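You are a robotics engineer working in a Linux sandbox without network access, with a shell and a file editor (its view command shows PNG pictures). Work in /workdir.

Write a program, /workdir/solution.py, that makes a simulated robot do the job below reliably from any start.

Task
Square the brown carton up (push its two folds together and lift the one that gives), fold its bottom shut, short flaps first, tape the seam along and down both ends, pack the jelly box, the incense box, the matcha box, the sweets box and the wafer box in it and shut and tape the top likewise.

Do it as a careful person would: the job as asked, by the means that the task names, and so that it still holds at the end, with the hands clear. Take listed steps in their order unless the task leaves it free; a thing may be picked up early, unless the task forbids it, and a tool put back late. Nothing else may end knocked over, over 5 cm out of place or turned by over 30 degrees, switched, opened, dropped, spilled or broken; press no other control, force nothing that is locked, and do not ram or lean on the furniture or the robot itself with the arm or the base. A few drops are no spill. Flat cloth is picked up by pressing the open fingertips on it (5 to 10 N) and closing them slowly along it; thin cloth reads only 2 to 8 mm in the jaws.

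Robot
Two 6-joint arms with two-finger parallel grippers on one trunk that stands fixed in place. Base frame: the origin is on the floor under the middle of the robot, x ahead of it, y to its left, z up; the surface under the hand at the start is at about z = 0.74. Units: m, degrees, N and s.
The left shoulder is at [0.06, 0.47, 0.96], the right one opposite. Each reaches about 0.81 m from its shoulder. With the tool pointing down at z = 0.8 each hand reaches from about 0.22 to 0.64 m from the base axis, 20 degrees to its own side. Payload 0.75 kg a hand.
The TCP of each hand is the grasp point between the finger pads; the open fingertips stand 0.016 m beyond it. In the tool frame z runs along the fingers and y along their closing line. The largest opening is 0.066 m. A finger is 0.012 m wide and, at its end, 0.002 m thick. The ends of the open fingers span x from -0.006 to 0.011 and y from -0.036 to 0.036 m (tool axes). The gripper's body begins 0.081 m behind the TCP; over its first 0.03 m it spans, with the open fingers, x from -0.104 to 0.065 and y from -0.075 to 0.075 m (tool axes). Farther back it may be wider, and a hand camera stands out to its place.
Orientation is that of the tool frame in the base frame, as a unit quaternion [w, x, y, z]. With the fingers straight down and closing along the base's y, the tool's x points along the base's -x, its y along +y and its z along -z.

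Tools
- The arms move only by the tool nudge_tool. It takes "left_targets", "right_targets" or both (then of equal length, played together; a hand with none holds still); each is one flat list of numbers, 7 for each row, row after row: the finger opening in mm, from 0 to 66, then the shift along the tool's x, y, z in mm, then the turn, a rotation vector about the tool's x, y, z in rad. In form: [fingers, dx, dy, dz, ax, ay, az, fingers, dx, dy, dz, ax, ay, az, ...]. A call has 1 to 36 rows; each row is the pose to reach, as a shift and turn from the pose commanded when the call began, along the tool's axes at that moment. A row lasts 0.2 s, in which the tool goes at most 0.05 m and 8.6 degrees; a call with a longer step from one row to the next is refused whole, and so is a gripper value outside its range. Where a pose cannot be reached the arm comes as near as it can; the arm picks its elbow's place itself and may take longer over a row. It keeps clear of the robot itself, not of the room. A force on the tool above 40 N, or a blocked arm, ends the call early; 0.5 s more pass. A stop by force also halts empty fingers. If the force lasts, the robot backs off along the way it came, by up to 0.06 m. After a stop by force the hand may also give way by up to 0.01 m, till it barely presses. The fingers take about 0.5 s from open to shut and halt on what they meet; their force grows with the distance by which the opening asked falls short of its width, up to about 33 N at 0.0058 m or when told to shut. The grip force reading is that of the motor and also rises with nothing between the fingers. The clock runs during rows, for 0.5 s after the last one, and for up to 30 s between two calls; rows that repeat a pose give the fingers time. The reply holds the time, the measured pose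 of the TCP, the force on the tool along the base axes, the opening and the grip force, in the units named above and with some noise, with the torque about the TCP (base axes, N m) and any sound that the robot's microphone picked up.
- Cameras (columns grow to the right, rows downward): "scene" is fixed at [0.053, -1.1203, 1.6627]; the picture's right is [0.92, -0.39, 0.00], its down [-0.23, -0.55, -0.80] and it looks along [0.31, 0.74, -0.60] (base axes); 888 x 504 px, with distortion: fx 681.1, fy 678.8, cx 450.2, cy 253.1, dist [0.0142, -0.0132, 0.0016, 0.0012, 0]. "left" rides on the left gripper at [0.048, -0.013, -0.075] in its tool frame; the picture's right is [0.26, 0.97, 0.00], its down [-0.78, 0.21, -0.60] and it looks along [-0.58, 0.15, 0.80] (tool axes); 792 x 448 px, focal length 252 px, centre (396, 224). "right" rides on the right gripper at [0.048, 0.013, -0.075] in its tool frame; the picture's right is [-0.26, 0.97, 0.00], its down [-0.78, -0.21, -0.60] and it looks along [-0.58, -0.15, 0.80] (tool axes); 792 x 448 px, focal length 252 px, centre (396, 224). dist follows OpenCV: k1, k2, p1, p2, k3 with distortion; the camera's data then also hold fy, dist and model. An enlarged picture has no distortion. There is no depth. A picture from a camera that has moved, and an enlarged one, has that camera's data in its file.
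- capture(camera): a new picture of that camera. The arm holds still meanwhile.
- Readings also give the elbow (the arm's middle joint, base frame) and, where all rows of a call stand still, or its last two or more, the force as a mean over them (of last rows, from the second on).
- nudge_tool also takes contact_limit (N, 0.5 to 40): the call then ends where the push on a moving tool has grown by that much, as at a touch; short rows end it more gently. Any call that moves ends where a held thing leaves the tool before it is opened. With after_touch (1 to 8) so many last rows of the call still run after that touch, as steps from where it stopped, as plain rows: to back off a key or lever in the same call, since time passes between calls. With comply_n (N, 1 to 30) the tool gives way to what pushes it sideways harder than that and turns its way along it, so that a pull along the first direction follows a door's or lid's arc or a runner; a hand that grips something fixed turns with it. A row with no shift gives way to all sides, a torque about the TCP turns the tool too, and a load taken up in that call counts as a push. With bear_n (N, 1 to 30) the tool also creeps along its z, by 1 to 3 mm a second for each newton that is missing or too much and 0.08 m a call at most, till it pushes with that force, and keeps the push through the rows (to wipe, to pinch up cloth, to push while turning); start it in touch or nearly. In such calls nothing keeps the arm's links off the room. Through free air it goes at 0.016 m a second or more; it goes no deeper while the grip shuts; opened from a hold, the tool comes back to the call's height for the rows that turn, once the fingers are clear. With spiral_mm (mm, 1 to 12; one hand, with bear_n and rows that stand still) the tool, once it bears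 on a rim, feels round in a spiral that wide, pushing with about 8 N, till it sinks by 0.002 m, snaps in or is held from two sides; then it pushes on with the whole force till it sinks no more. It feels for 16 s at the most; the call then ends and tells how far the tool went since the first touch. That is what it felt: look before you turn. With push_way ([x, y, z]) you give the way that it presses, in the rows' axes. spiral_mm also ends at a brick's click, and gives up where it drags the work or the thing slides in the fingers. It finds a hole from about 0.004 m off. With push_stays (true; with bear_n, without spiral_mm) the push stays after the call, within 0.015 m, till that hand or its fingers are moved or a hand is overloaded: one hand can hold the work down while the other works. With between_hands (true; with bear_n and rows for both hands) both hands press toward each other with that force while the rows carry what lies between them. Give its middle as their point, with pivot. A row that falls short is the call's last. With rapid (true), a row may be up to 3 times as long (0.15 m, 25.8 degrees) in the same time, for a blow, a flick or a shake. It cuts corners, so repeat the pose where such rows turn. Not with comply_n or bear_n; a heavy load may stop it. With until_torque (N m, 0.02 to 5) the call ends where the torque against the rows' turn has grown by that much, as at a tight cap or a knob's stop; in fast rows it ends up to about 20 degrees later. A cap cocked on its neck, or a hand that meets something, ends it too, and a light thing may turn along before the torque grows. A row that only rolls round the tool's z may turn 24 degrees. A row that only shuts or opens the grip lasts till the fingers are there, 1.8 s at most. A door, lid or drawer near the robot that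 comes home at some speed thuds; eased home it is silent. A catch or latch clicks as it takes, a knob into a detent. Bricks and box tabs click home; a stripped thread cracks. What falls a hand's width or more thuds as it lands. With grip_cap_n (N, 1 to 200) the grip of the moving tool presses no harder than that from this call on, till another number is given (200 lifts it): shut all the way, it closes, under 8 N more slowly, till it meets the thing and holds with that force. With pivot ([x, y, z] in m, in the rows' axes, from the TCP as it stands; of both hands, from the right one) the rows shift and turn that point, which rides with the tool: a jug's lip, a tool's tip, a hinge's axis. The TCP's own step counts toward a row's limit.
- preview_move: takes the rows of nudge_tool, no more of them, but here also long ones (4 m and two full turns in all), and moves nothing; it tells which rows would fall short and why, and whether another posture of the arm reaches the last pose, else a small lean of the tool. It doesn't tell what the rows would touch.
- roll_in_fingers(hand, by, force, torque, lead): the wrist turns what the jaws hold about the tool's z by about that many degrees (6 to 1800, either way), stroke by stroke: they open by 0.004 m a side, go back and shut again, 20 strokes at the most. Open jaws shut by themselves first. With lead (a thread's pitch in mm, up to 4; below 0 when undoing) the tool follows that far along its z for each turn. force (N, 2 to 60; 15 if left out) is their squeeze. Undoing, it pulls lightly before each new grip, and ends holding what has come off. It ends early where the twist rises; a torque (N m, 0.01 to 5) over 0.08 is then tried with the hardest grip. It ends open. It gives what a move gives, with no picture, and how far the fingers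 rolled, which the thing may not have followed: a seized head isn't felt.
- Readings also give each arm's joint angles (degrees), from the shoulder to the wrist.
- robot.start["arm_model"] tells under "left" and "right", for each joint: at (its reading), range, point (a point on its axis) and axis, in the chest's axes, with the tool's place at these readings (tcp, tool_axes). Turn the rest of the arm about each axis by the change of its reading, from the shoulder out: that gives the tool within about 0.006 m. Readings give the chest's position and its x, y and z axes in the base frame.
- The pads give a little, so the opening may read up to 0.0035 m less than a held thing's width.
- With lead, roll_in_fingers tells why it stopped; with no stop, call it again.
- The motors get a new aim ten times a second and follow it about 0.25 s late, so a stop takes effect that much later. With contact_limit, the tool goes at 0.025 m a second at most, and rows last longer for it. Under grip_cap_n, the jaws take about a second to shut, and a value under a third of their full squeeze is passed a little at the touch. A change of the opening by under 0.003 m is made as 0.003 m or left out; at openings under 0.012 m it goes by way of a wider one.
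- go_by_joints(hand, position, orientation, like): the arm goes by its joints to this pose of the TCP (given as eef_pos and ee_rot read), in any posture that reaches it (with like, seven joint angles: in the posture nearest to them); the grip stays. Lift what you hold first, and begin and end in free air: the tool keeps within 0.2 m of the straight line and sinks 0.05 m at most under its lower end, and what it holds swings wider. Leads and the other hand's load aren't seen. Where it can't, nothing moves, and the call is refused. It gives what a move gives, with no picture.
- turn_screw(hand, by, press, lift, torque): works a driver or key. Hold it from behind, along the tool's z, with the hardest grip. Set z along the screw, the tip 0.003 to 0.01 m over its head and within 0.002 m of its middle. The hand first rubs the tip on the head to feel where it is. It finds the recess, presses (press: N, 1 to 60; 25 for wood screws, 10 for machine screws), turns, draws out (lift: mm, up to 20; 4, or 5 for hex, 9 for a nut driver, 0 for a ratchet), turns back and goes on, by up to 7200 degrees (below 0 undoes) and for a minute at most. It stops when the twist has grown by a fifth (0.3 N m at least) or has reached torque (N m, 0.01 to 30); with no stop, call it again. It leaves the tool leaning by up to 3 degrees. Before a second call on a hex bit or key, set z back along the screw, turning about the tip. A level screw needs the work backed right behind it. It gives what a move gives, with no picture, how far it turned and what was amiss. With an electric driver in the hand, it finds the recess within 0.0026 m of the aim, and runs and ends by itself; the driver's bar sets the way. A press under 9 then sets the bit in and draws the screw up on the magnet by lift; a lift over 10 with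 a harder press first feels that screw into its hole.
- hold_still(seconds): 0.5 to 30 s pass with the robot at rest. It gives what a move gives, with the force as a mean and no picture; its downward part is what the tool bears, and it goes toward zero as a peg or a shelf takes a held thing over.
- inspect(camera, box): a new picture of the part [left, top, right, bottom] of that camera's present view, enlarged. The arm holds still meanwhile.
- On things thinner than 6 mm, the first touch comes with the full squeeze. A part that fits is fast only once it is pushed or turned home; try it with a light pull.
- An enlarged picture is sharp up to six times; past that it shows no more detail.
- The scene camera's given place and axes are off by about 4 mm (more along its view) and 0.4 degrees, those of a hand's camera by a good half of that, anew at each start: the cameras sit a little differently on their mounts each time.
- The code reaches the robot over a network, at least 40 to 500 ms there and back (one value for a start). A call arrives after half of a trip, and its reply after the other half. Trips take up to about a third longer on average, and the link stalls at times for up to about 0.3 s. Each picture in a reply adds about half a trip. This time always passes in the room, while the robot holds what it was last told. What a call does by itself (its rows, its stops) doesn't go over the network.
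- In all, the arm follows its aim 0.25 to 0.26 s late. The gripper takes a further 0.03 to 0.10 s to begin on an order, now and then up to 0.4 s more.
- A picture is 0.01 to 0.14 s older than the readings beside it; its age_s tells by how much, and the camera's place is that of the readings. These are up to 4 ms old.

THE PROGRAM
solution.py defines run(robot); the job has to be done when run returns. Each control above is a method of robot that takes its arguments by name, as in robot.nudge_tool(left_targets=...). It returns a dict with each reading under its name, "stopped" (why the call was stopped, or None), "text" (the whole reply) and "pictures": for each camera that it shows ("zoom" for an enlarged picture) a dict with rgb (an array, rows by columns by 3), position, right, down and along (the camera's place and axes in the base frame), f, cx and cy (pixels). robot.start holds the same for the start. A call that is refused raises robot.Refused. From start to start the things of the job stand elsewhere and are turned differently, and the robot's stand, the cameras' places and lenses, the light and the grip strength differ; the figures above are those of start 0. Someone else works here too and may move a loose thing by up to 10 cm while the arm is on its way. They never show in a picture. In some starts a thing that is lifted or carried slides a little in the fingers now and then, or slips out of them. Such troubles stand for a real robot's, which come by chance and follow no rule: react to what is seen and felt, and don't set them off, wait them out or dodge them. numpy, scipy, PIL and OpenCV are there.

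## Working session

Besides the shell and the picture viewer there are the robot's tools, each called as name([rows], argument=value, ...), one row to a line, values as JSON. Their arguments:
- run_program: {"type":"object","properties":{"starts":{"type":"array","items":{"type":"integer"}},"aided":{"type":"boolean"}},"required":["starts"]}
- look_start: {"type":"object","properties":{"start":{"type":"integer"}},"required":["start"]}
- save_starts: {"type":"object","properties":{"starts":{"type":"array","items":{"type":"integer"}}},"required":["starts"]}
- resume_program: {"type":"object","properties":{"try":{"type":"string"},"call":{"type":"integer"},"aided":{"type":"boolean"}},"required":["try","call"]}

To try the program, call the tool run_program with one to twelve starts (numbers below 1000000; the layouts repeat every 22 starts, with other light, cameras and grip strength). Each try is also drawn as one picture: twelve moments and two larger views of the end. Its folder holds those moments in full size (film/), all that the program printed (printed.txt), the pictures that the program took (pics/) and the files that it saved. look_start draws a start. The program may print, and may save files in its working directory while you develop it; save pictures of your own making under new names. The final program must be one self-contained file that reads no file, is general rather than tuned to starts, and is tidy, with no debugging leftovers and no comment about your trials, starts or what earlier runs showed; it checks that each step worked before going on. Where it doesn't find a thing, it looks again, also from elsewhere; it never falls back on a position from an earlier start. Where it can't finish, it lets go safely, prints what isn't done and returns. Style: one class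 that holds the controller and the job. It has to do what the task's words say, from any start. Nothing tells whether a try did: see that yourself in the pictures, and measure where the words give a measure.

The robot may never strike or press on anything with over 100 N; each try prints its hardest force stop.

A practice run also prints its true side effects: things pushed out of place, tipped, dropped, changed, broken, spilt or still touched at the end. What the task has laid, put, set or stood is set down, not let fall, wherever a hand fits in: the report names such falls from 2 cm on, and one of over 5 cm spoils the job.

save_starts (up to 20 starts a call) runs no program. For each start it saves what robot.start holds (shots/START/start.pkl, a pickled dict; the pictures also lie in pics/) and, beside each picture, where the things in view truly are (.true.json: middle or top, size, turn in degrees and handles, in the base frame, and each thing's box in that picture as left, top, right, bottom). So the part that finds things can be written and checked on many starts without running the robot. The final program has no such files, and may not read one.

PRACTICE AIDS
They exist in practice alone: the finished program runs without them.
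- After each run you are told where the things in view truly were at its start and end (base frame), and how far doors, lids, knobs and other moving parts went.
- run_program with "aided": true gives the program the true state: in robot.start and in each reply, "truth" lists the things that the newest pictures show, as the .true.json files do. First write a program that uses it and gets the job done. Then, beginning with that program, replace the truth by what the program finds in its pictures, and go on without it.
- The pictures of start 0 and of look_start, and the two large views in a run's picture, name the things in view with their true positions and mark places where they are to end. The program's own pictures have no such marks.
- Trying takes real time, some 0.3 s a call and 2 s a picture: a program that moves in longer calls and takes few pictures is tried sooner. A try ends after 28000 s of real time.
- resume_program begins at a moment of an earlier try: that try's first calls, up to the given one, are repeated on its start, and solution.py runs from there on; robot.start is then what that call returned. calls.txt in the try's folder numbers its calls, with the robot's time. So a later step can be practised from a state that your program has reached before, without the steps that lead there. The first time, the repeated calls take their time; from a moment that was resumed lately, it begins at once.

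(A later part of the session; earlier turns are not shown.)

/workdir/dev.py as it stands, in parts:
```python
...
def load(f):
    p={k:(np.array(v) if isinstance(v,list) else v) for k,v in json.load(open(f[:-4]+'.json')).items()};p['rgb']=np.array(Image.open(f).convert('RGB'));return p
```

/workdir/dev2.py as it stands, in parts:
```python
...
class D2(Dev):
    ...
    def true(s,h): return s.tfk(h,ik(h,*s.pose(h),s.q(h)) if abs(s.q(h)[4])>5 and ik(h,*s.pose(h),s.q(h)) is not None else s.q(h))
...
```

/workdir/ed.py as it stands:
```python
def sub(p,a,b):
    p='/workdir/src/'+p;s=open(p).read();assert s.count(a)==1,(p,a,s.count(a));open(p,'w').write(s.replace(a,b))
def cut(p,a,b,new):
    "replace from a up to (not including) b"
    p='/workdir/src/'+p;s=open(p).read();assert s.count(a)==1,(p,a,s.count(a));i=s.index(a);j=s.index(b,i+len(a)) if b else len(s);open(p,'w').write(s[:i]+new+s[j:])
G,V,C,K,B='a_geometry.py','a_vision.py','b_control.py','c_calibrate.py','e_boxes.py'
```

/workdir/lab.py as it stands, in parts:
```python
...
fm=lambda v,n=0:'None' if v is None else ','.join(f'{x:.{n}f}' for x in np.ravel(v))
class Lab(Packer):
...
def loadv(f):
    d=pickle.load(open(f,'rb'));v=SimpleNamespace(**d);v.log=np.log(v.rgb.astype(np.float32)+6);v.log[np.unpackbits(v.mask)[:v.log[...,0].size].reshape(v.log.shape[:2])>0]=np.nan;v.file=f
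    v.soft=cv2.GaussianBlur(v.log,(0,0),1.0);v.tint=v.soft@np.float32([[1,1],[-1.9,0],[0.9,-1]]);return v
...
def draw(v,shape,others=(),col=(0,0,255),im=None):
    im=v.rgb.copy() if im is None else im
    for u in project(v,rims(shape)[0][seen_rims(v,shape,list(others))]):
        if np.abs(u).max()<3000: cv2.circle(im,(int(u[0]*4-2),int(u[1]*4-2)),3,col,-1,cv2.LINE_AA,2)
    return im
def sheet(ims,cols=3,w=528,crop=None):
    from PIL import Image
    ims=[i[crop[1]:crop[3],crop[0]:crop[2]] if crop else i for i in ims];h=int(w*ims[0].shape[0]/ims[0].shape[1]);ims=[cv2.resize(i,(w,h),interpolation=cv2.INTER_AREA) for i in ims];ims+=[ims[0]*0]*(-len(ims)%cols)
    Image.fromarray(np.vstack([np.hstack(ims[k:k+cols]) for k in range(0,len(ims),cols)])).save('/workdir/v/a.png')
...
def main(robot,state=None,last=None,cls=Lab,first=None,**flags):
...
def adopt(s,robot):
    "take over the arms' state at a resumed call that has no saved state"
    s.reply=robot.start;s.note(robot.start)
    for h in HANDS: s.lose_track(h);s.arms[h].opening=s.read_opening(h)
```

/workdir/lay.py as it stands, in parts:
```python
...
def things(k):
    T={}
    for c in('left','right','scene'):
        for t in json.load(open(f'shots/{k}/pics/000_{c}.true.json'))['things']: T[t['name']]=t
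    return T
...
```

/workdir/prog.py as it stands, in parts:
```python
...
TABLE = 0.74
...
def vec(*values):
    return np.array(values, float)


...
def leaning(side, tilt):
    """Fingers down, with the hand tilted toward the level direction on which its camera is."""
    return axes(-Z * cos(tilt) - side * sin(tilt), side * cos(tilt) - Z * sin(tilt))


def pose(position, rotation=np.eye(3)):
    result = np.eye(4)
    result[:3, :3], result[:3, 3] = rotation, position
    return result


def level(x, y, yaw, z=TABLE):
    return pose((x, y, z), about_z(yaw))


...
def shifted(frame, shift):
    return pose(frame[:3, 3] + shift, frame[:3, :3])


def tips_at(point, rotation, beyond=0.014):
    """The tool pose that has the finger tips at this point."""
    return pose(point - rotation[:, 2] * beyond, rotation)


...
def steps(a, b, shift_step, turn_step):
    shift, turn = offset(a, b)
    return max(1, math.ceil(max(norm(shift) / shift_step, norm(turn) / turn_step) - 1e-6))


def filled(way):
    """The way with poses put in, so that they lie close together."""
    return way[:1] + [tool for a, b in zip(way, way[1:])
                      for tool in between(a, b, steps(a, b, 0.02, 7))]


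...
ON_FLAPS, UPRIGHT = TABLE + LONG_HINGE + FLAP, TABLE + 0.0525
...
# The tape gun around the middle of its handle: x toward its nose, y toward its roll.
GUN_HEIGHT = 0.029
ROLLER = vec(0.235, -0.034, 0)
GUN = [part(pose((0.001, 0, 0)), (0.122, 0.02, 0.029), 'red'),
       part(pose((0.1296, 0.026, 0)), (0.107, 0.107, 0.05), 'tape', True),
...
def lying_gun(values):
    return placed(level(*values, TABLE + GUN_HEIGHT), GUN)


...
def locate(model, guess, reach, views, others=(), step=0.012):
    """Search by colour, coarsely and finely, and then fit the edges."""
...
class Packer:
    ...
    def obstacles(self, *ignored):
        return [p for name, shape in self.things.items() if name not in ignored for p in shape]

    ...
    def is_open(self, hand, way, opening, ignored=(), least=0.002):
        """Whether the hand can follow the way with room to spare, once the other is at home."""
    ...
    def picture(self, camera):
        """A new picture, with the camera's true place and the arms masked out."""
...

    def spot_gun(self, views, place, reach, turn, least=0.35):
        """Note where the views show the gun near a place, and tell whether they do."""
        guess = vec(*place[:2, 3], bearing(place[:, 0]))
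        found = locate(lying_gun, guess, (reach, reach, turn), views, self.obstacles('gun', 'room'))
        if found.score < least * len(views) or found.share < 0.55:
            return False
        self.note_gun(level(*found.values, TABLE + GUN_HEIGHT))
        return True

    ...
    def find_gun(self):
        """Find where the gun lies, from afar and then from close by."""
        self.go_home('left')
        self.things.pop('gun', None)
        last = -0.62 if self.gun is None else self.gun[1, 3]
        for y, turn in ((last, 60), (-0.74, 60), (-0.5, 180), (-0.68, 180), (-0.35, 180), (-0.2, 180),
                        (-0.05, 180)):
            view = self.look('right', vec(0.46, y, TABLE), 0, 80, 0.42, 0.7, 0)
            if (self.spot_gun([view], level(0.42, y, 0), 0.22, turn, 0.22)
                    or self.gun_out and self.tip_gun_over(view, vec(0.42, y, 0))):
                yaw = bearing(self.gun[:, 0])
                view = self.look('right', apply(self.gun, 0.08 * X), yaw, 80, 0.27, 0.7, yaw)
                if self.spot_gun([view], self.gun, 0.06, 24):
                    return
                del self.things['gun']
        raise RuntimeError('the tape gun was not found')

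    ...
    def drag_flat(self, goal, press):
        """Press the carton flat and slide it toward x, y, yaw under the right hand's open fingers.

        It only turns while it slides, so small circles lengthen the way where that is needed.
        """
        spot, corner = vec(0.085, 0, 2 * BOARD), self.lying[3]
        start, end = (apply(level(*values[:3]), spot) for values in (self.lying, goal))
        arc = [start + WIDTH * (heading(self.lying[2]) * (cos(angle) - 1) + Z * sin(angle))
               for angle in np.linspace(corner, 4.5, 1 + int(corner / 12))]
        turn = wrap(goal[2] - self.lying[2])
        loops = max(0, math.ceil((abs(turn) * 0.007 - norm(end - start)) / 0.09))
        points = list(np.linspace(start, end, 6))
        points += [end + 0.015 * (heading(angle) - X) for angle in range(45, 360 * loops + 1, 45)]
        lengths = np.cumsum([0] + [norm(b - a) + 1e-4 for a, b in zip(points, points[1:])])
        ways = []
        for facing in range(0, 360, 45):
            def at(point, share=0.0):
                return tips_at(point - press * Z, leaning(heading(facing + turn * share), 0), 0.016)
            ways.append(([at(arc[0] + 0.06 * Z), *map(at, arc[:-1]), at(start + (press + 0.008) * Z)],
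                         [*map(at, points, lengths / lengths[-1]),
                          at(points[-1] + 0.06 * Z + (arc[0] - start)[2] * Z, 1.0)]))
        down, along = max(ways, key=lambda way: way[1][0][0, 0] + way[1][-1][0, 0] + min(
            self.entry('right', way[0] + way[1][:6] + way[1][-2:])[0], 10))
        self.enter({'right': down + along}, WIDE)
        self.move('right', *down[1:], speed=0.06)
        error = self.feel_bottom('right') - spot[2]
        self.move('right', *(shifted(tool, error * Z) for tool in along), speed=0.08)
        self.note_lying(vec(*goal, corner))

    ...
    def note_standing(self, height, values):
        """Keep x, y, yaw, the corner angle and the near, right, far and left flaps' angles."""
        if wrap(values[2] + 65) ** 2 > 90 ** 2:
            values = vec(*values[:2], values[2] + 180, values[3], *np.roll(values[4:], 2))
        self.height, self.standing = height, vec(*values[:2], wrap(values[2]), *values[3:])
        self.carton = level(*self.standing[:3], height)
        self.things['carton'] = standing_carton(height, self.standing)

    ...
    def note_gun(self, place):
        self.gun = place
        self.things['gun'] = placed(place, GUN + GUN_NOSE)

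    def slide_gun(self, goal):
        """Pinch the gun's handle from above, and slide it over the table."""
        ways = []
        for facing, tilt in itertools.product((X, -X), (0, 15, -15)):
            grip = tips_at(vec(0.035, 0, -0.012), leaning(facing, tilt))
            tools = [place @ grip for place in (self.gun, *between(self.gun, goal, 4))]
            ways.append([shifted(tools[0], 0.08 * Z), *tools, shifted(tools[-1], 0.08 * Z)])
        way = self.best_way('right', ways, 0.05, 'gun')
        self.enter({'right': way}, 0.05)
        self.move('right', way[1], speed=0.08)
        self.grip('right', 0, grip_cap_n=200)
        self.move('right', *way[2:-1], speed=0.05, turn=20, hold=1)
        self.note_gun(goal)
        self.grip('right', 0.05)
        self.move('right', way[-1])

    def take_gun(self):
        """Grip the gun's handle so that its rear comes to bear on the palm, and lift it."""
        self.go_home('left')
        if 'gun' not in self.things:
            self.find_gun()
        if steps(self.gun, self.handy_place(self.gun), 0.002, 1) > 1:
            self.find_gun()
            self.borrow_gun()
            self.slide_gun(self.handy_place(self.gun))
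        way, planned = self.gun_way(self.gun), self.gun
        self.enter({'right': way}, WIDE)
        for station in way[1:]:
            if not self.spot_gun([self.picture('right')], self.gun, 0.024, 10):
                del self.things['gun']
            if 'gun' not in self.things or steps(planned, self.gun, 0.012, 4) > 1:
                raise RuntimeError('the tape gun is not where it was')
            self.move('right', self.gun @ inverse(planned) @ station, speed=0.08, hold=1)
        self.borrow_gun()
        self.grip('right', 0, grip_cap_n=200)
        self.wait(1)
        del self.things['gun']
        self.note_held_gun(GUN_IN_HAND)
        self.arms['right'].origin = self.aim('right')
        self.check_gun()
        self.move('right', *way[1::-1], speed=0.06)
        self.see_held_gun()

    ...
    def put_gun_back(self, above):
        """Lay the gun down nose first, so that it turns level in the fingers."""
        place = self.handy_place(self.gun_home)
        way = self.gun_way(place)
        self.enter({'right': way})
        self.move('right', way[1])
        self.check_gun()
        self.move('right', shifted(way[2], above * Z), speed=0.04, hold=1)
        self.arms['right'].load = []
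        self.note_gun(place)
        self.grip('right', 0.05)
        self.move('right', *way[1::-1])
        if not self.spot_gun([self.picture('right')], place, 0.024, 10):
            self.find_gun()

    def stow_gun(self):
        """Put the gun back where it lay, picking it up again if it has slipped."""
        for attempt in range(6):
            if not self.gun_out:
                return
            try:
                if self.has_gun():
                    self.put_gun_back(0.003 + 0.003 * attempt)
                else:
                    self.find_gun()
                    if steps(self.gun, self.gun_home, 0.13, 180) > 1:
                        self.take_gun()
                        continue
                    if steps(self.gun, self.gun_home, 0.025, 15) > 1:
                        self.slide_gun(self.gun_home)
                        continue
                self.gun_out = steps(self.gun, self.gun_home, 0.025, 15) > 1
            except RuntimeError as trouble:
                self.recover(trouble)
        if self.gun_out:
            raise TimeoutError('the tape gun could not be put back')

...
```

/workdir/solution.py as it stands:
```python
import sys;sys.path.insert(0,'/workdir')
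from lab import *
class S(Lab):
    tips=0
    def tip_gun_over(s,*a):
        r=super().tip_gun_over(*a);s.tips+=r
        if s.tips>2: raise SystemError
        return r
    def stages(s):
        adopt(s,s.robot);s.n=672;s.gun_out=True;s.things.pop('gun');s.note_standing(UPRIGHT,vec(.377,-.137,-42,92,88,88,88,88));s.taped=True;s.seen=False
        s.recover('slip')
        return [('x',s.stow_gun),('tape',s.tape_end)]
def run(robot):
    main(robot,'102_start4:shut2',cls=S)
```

resume_program(try="102_start4", call=672, aided=true)

```text
start 4: the program ran to its end; ended at 2540 s after 74 calls; force stops 0; side effects: none; picture: runs/107_start4/film.png
truly, at the start (base frame, m): brown carton middle [0.395, -0.304, 0.742], turned -76.0 degrees; jelly box middle [0.384, -0.029, 0.756], turned -133.0 degrees; brown carton inside top [0.352, -0.315, 0.818], turned -76.0 degrees; incense box middle [0.355, 0.124, 0.754], turned 8.0 degrees; matcha box middle [0.636, -0.069, 0.759], turned -66.0 degrees; sweets box middle [0.496, -0.035, 0.756], turned -56.0 degrees; wafer box middle [0.605, 0.129, 0.758], turned 1.0 degrees; brown carton left wall middle [0.386, -0.27, 0.748], turned to 2.0 degrees (shut 90.0, open 0.0); brown carton front top flap middle [0.481, -0.282, 0.742], turned to 0.0 degrees (shut 90.0, open 0.0); brown carton left top flap middle [0.469, -0.249, 0.748], turned to 0.0 degrees (shut 90.0, open 0.0); brown carton back wall middle [0.432, -0.449, 0.751], turned to 178.0 degrees (shut 90.0, open 0.0); brown carton back top flap middle [0.518, -0.427, 0.751], turned to 0.0 degrees (shut 90.0, open 0.0); brown carton front bottom flap middle [0.309, -0.326, 0.742], turned to 0.0 degrees (shut 90.0, open 0.0); brown carton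 left bottom flap middle [0.304, -0.291, 0.748], turned to 0.0 degrees (shut 90.0, open 0.0); brown carton right wall middle [0.441, -0.483, 0.744], turned to 2.0 degrees (shut 90.0, open 0.0); brown carton back bottom flap middle [0.346, -0.471, 0.751], turned to 0.0 degrees (shut 90.0, open 0.0)
truly, at the end (base frame, m): brown carton middle [0.34, -0.197, 0.792], turned 141.0 degrees; brown carton front top flap middle [0.364, -0.167, 0.844], turned to 89.0 degrees (shut 90.0, open 0.0); brown carton left top flap middle [0.442, -0.182, 0.839], turned to 89.9 degrees (shut 90.0, open 0.0); red tape gun middle [0.518, -0.605, 0.769], turned 10.0 degrees; brown carton left wall middle [0.473, -0.205, 0.792], turned to 87.7 degrees (shut 90.0, open 0.0); brown carton back top flap middle [0.407, -0.103, 0.843], turned to 90.2 degrees (shut 90.0, open 0.0); brown carton right top flap middle [0.329, -0.088, 0.839], turned to 89.9 degrees (shut 90.0, open 0.0)
truly, parts that move: brown carton left wall turns from 90 (shut) to 0 (open) degrees: 2 at the start, 2 to 87.7 on the way, 87.7 at the end; brown carton front top flap turns from 90 (shut) to 0 (open) degrees: 0 at the start, 0 to 89 on the way, 89 at the end; brown carton left top flap turns from 90 (shut) to 0 (open) degrees: 0 at the start, 0 to 90 on the way, 89.9 at the end; brown carton back wall turns from 90 (shut) to 0 (open) degrees: 178 at the start, 92.3 to 178 on the way, 92.3 at the end; brown carton back top flap turns from 90 (shut) to 0 (open) degrees: 0 at the start, 0 to 90.3 on the way, 90.2 at the end; brown carton front bottom flap turns from 90 (shut) to 0 (open) degrees: 0 at the start, 0 to 90 on the way, 90 at the end; brown carton left bottom flap turns from 90 (shut) to 0 (open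) degrees: 0 at the start, 0 to 0 on the way, 0 at the end; brown carton right wall turns from 90 (shut) to 0 (open) degrees: 2 at the start, 2 to 87.7 on the way, 87.7 at the end
The carton is packed and taped. | troubles 1 cpu 34
```

```bash
cd /workdir; grep -v '^ *File\|^    ' runs/107*/log.txt | cut -c1-150 | head -40
```

```text
Trouble: slip
   !674 heard: thud
#681 find_gun at 402,-667,8 true 400,-668,769,8.0 tilt 0
#687 slide_gun at 425,-640,10 true 421,-641,769,10.0 tilt 0
#691 find_gun at 423,-644,11 true 421,-641,769,10.0 tilt 0
   low score 66
#695 true 377,-130,-41,92,89,90,90,90 err 0,-1,1,-1,-1,-2,-2,-2 score 66 taped 
   low score 58
#705 true 386,-142,-40,92,89,90,90,90 err 2,-1,0,-0,-1,-2,-2,-2 score 58 taped 
#715 see_held_gun H -18,-1,-31 th 36.9 a 0.1 o 21.6 est -17,0,-33 36.4
#719 see_held_gun H -15,1,-28 th 35.9 a -0.4 o 21.6 est -14,0,-28 35.9
   !721 heard: rip, snap, rip
#721 roll_tape start rsr
#722 roll_tape first end rrr
#726 roll_tape seam rrrrrr
   !727 heard: rip, snap, rip
#727 roll_tape second end rsr
   !728 heard: snap
#736 put_gun_back at 431,-640,11 true 429,-639,769,10.0 tilt 0
   low score 84
#740 true 385,-135,-39,92,89,90,90,90 err -0,0,-0,0,-1,-2,-2,-2 score 84 taped 
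#742 has_tail left True
#744 has_tail right True
The carton is packed and taped.
```

```bash
cd /workdir && sed -i "s/s.n=672/s.n=678/; s/,('tape',s.tape_end)//; s/s.recover('slip')/pass/" solution.py
```

```text
(no output)
```

resume_program(try="102_start4", call=678, aided=true)

```text
start 4: the program ran to its end; ended at 2326 s after 16 calls; force stops 0; side effects: none; picture: runs/108_start4/film.png
truly, at the start (base frame, m): brown carton middle [0.395, -0.304, 0.742], turned -76.0 degrees; jelly box middle [0.384, -0.029, 0.756], turned -133.0 degrees; brown carton inside top [0.352, -0.315, 0.818], turned -76.0 degrees; incense box middle [0.355, 0.124, 0.754], turned 8.0 degrees; matcha box middle [0.636, -0.069, 0.759], turned -66.0 degrees; sweets box middle [0.496, -0.035, 0.756], turned -56.0 degrees; wafer box middle [0.605, 0.129, 0.758], turned 1.0 degrees; brown carton left wall middle [0.386, -0.27, 0.748], turned to 2.0 degrees (shut 90.0, open 0.0); brown carton front top flap middle [0.481, -0.282, 0.742], turned to 0.0 degrees (shut 90.0, open 0.0); brown carton left top flap middle [0.469, -0.249, 0.748], turned to 0.0 degrees (shut 90.0, open 0.0); brown carton back wall middle [0.432, -0.449, 0.751], turned to 178.0 degrees (shut 90.0, open 0.0); brown carton back top flap middle [0.518, -0.427, 0.751], turned to 0.0 degrees (shut 90.0, open 0.0); brown carton front bottom flap middle [0.309, -0.326, 0.742], turned to 0.0 degrees (shut 90.0, open 0.0); brown carton left bottom flap middle [0.304, -0.291, 0.748], turned to 0.0 degrees (shut 90.0, open 0.0); brown carton right wall middle [0.441, -0.483, 0.744], turned to 2.0 degrees (shut 90.0, open 0.0); brown carton back bottom flap middle [0.346, -0.471, 0.751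], turned to 0.0 degrees (shut 90.0, open 0.0)
truly, at the end (base frame, m): brown carton middle [0.329, -0.19, 0.792], turned 139.0 degrees; brown carton front top flap middle [0.354, -0.161, 0.844], turned to 88.9 degrees (shut 90.0, open 0.0); brown carton left top flap middle [0.432, -0.18, 0.839], turned to 90.0 degrees (shut 90.0, open 0.0); red tape gun middle [0.513, -0.607, 0.769], turned 10.0 degrees; brown carton left wall middle [0.462, -0.204, 0.792], turned to 87.6 degrees (shut 90.0, open 0.0); brown carton back top flap middle [0.4, -0.099, 0.843], turned to 90.3 degrees (shut 90.0, open 0.0); brown carton right top flap middle [0.323, -0.081, 0.839], turned to 90.0 degrees (shut 90.0, open 0.0)
truly, parts that move: brown carton left wall turns from 90 (shut) to 0 (open) degrees: 2 at the start, 2 to 87.6 on the way, 87.6 at the end; brown carton front top flap turns from 90 (shut) to 0 (open) degrees: 0 at the start, 0 to 88.9 on the way, 88.9 at the end; brown carton left top flap turns from 90 (shut) to 0 (open) degrees: 0 at the start, 0 to 90 on the way, 90 at the end; brown carton back wall turns from 90 (shut) to 0 (open) degrees: 178 at the start, 92.4 to 178 on the way, 92.4 at the end; brown carton back top flap turns from 90 (shut) to 0 (open) degrees: 0 at the start, 0 to 90.3 on the way, 90.3 at the end; brown carton front bottom flap turns from 90 (shut) to 0 (open) degrees: 0 at the start, 0 to 0 on the way, 0 at the end; brown carton left bottom flap turns from 90 (shut) to 0 (open) degrees: 0 at the start, 0 to 0 on the way, 0 at the end; brown carton right wall turns from 90 (shut) to 0 (open) degrees: 2 at the start, 2 to 87.6 on the way, 87.6 at the end
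The carton is packed and taped. | troubles 0 cpu 2
```

```bash
cd /workdir; grep -v '^ *File\|^    ' runs/108*/log.txt | cut -c1-150 | head -40
```

```text
#683 find_gun at 365,-658,-13 true 364,-658,769,-13.0 tilt 0
#689 slide_gun at 425,-640,10 true 424,-641,769,10.0 tilt 0
#693 find_gun at 425,-639,10 true 424,-641,769,10.0 tilt 0
The carton is packed and taped.
```

```bash
cd /workdir && cat > solution.py <<'E'
import sys;sys.path.insert(0,'/workdir')
from lab import *
class S(Lab):
    tips=0
    def tip_gun_over(s,*a):
        r=super().tip_gun_over(*a);s.tips+=r
        if s.tips>2: raise SystemError
        return r
    def stages(s):
        adopt(s,s.robot);s.n=747;s.gun_out=True;s.things.pop('gun');s.note_standing(UPRIGHT,vec(.385,-.17,-27,92,88,88,88,88));s.taped=True;s.seen=False
        return [('x',s.stow_gun)]
def run(robot):
    main(robot,'102_start9:shut2',cls=S)
E
```

```text
(no output)
```

resume_program(try="102_start9", call=747, aided=true)

```text
start 9: the program ran to its end; ended at 2814 s after 250 calls; force stops 0; side effects: none; picture: runs/109_start9/film.png
truly, at the start (base frame, m): brown carton middle [0.46, -0.246, 0.742], turned -61.0 degrees; jelly box middle [0.475, 0.129, 0.756], turned -37.0 degrees; brown carton inside top [0.421, -0.268, 0.818], turned -61.0 degrees; incense box middle [0.437, -0.024, 0.754], turned 25.0 degrees; matcha box middle [0.622, -0.152, 0.759], turned 122.0 degrees; sweets box middle [0.339, 0.096, 0.756], turned 9.0 degrees; wafer box middle [0.628, 0.107, 0.758], turned -67.0 degrees; brown carton left bottom flap middle [0.369, -0.257, 0.748], turned to 0.0 degrees (shut 90.0, open 0.0); brown carton front bottom flap middle [0.383, -0.289, 0.742], turned to 0.0 degrees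 (shut 90.0, open 0.0); brown carton left wall middle [0.443, -0.216, 0.748], turned to 2.0 degrees (shut 90.0, open 0.0); brown carton left top flap middle [0.518, -0.175, 0.748], turned to 0.0 degrees (shut 90.0, open 0.0); brown carton front top flap middle [0.538, -0.203, 0.742], turned to 0.0 degrees (shut 90.0, open 0.0); brown carton back bottom flap middle [0.455, -0.42, 0.751], turned to 0.0 degrees (shut 90.0, open 0.0); brown carton back wall middle [0.533, -0.378, 0.751], turned to 178.0 degrees (shut 90.0, open 0.0); brown carton right bottom flap middle [0.476, -0.449, 0.744], turned to -0.0 degrees (shut 90.0, open 0.0); brown carton right wall middle [0.55, -0.408, 0.744], turned to 2.0 degrees (shut 90.0, open 0.0)
truly, at the end (base frame, m): brown carton middle [0.351, -0.228, 0.792], turned 154.0 degrees; jelly box middle [0.397, -0.178, 0.762], turned 61.0 degrees; brown carton inside top [0.385, -0.159, 0.748], turned 154.0 degrees; incense box middle [0.356, -0.153, 0.76], turned -119.0 degrees; matcha box middle [0.454, -0.204, 0.766], turned -114.0 degrees; sweets box middle [0.376, -0.164, 0.792], turned 65.0 degrees; wafer box middle [0.303, -0.128, 0.765], turned -114.0 degrees; red tape gun middle [0.361, -0.322, 0.769], turned 171.0 degrees; brown carton front top flap middle [0.368, -0.193, 0.844], turned to 88.7 degrees (shut 90.0, open 0.0); brown carton left top flap middle [0.448, -0.191, 0.839], turned to 89.9 degrees (shut 90.0, open 0.0); brown carton right top flap middle [0.317, -0.124, 0.839], turned to 89.9 degrees (shut 90.0, open 0.0); brown carton left wall middle [0.483, -0.206, 0.792], turned to 87.6 degrees (shut 90.0, open 0.0); brown carton back top flap middle [0.396, -0.121, 0.843], turned to 90.3 degrees (shut 90.0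, open 0.0); brown carton front bottom flap middle [0.368, -0.193, 0.742], turned to 90.0 degrees (shut 90.0, open 0.0); brown carton left bottom flap middle [0.448, -0.191, 0.745], turned to 89.7 degrees (shut 90.0, open 0.0)
truly, parts that move: brown carton left bottom flap turns from 90 (shut) to 0 (open) degrees: 0 at the start, 0 to 132.1 on the way, 89.7 at the end; brown carton front bottom flap turns from 90 (shut) to 0 (open) degrees: 0 at the start, 0 to 90.3 on the way, 90 at the end; brown carton left wall turns from 90 (shut) to 0 (open) degrees: 2 at the start, 2 to 135 on the way, 87.6 at the end; brown carton left top flap turns from 90 (shut) to 0 (open) degrees: 0 at the start, 0 to 132.1 on the way, 89.9 at the end; brown carton front top flap turns from 90 (shut) to 0 (open) degrees: 0 at the start, -61.9 to 90.6 on the way, 88.7 at the end; brown carton back bottom flap turns from 90 (shut) to 0 (open) degrees: 0 at the start, -0.7 to 90.5 on the way, 90 at the end; brown carton back wall turns from 90 (shut) to 0 (open) degrees: 178 at the start, 45 to 178 on the way, 92.4 at the end; brown carton right bottom flap turns from 90 (shut) to 0 (open) degrees: -0 at the start, -0 to 131.6 on the way, 89.7 at the end
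Not done: x | troubles 13 cpu 138
```

```bash
cd /workdir; grep -v '^ *File\|^    ' runs/109*/log.txt | cut -c1-150 | head -30
```

```text
#752 tip_gun_over False at 396,-627,3 true 390,-628,769,3.0 tilt 0
#754 tip_gun_over False at 396,-627,3 true 390,-628,769,3.0 tilt 0
#756 tip_gun_over False at 396,-627,3 true 463,-303,757,163.0 tilt 92
#758 tip_gun_over False at 396,-627,3 true 463,-303,757,163.0 tilt 92
#768 tip_gun_over True at 448,-359,164 true 456,-320,769,171.0 tilt 0
#772 tip_gun_over False at 448,-359,164 true 456,-320,769,171.0 tilt 0
#774 tip_gun_over False at 448,-359,164 true 456,-320,769,171.0 tilt 0
#774 find_gun RAISED the tape gun was not found
Trouble: the tape gun was not found
#780 tip_gun_over False at 448,-359,164 true 456,-320,769,171.0 tilt 0
#782 tip_gun_over False at 448,-359,164 true 456,-320,769,171.0 tilt 0
#784 tip_gun_over False at 448,-359,164 true 456,-320,769,171.0 tilt 0
#786 tip_gun_over False at 448,-359,164 true 456,-320,769,171.0 tilt 0
#792 tip_gun_over False at 462,-319,171 true 456,-320,769,171.0 tilt 0
#794 tip_gun_over False at 462,-319,171 true 456,-320,769,171.0 tilt 0
#794 find_gun RAISED the tape gun was not found
Trouble: the tape gun was not found
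#802 tip_gun_over False at 456,-318,-9 true 456,-320,769,171.0 tilt 0
#804 tip_gun_over False at 456,-318,-9 true 456,-320,769,171.0 tilt 0
#806 tip_gun_over False at 456,-318,-9 true 456,-320,769,171.0 tilt 0
#812 tip_gun_over False at 462,-319,172 true 456,-320,769,171.0 tilt 0
#814 tip_gun_over False at 462,-319,172 true 456,-320,769,171.0 tilt 0
#814 find_gun RAISED the tape gun was not found
Trouble: the tape gun was not found
#818 tip_gun_over False at 462,-319,172 true 456,-320,769,171.0 tilt 0
#820 tip_gun_over False at 462,-319,172 true 456,-320,769,171.0 tilt 0
#822 tip_gun_over False at 462,-319,172 true 456,-320,769,171.0 tilt 0
#824 tip_gun_over False at 462,-319,172 true 456,-320,769,171.0 tilt 0
#830 tip_gun_over False at 462,-319,172 true 456,-320,769,171.0 tilt 0
#832 tip_gun_over False at 462,-319,172 true 456,-320,769,171.0 tilt 0
```

```bash
cd /workdir && cat > /tmp/a.py <<'E'
from lab import *
s=Lab(None,'102_start9:shut2');s.note_standing(UPRIGHT,vec(.385,-.17,-27,92,88,88,88,88));ims=[]
for n in(770,788,790,798,800):
    v=loadv(f'runs/109_start9/v0{n}_right.pkl');g=vec(.459,-.319,171);r=locate(lying_gun,g,(.03,.03,15),[v],s.obstacles('gun','room'))
    print(n,fm((r.values-g)*(1000,1000,1)),f'{r.score:.2f} {r.share:.2f} {r.tried}');ims.append(draw(v,lying_gun(r.values)))
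sheet(ims[:3],3,460)
E
python - < /tmp/a.py
```

```text
770 3,1,1 0.27 0.80 70
788 3,0,0 0.51 0.91 74
790 3,1,1 0.32 0.71 73
798 3,0,0 0.43 0.84 74
800 11,-1,0 0.19 0.46 65
```

View /workdir/v/a.png

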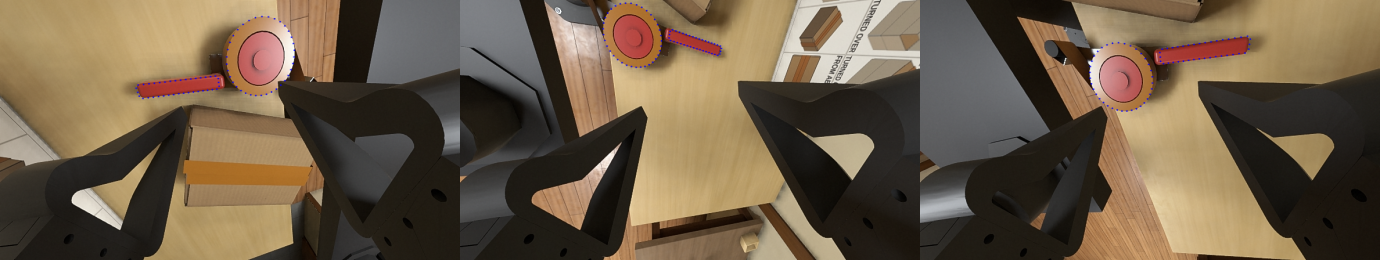

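```bash
cd /workdir && python - <<'E'
from ed import *
sub('c_calibrate.py',"def spot_gun(self, views, place, reach, turn, least=0.35):","def spot_gun(self, view, place, reach, turn, least=0.9):")
sub('c_calibrate.py',"Note where the views show the gun near a place, and tell whether they do.","Note where the view shows the gun near a place, and tell whether it does.")
sub('c_calibrate.py',"(reach, reach, turn), views, self","(reach, reach, turn), [view], self")
sub('c_calibrate.py',"if found.score < least * len(views) or found.share < 0.55:","if found.score < 0.2 or found.share < 0.55 or found.score + found.share < least:")
sub('c_calibrate.py',"self.spot_gun([view], level(0.42, y, 0), 0.22, turn, 0.22)","self.spot_gun(view, level(0.42, y, 0), 0.22, turn, 0.78)")
sub('c_calibrate.py',"self.spot_gun([view], self.gun","self.spot_gun(view, self.gun")
sub('h_tape.py',"self.spot_gun([self.picture('right')], self.gun","self.spot_gun(self.picture('right'), self.gun")
sub('h_tape.py',"self.spot_gun([self.picture('right')], place","self.spot_gun(self.picture('right'), place")
cut('h_tape.py',"        ways = []\n        for facing, tilt in itertools.product((X, -X), (0, 15, -15)):","            ways.append([shifted(tools[0], 0.08",'''        stops, ways = [self.gun, goal], []
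        if steps(*stops, 1, 40) > 1:
            stops[1:1] = [pose(GUN_TURNING_PLACE, stop[:3, :3]) for stop in stops]
        for facing, tilt in itertools.product((X, -X), (0, 15, -15)):
            tools = [place @ tips_at(vec(0.035, 0, -0.012), leaning(facing, tilt)) for place in filled(stops)]
''')
sub('a_geometry.py',"GUN_HEIGHT = 0.029\n","GUN_HEIGHT = 0.029\nGUN_TURNING_PLACE = vec(0.44, -0.58, TABLE + GUN_HEIGHT)\n")
cut('h_tape.py',"                    if steps(self.gun, self.gun_home, 0.13, 180) > 1:","                    if steps(self.gun, self.gun_home, 0.025, 15) > 1:","")
sub('h_tape.py',"Put the gun back where it lay, picking it up again if it has slipped.","Put the gun back where it lay, or slide it there if it has slipped.")
E
./build.sh; grep -n "spot_gun" prog.py; sed -n '/^def filled/,/^$/p' src/a_geometry.py; cat > /tmp/a.py <<'E'
from lab import *
s=Lab(None,'102_start9:shut2');s.note_standing(UPRIGHT,vec(.385,-.17,-27,92,88,88,88,88))
s.enter=lambda w,o:print(s.is_open('right',w['right'],o,['gun']),len(w['right']),end='; ');s.move=s.grip=lambda *a,**k:0
for x,y,a in((.459,-.319,171),(.4,-.4,-120),(.35,-.45,90),(.5,-.5,-60),(.45,-.6,20)):
    s.note_gun(level(x,y,a,.769));s.slide_gun(s.gun_home)
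E
python - < /tmp/a.py
cat > solution.py <<'E'
import sys;sys.path.insert(0,'/workdir')
from lab import *
def run(robot):
    main(robot)
E
```

```text
1297:    def spot_gun(self, view, place, reach, turn, least=0.9):
1343:            if (self.spot_gun(view, level(0.42, y, 0), 0.22, turn, 0.78)
1347:                if self.spot_gun(view, self.gun, 0.06, 24):
2186:            if not self.spot_gun(self.picture('right'), self.gun, 0.024, 10):
2243:        if not self.spot_gun(self.picture('right'), place, 0.024, 10):
def filled(way):
    """The way with poses put in, so that they lie close together."""
    return way[:1] + [tool for a, b in zip(way, way[1:])
                      for tool in between(a, b, steps(a, b, 0.02, 7))]

False 45; #610 slide_gun at 395,-627,4 true 390,-628,769,3.0 tilt 0
True 35; #610 slide_gun at 395,-627,4 true 390,-628,769,3.0 tilt 0
True 28; #610 slide_gun at 395,-627,4 true 390,-628,769,3.0 tilt 0
True 22; #610 slide_gun at 395,-627,4 true 390,-628,769,3.0 tilt 0
True 7; #610 slide_gun at 395,-627,4 true 390,-628,769,3.0 tilt 0
```

```bash
cd /workdir && python - <<'E'
from lab import *
import json
o=[]
for k in range(22):
    N={}
    for f in glob.glob(f'shots/{k}/pics/*.true.json'):
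        d=json.load(open(f));d=d if isinstance(d,list) else next(v for v in d.values() if isinstance(v,list))
        N.update({t['name']:t for t in d})
    o.append(next((t['yaw'] for n,t in N.items() if n in('brown carton','brown carton inside')),None))
print(o)
E
```

```text
[-17.0, -90.0, -95.0, -57.0, -76.0, -90.0, -92.0, -87.0, -98.0, -61.0, -97.0, -119.0, -92.0, -80.0, -26.0, -110.0, -124.0, -83.0, -85.0, -87.0, -79.0, -60.0]
```

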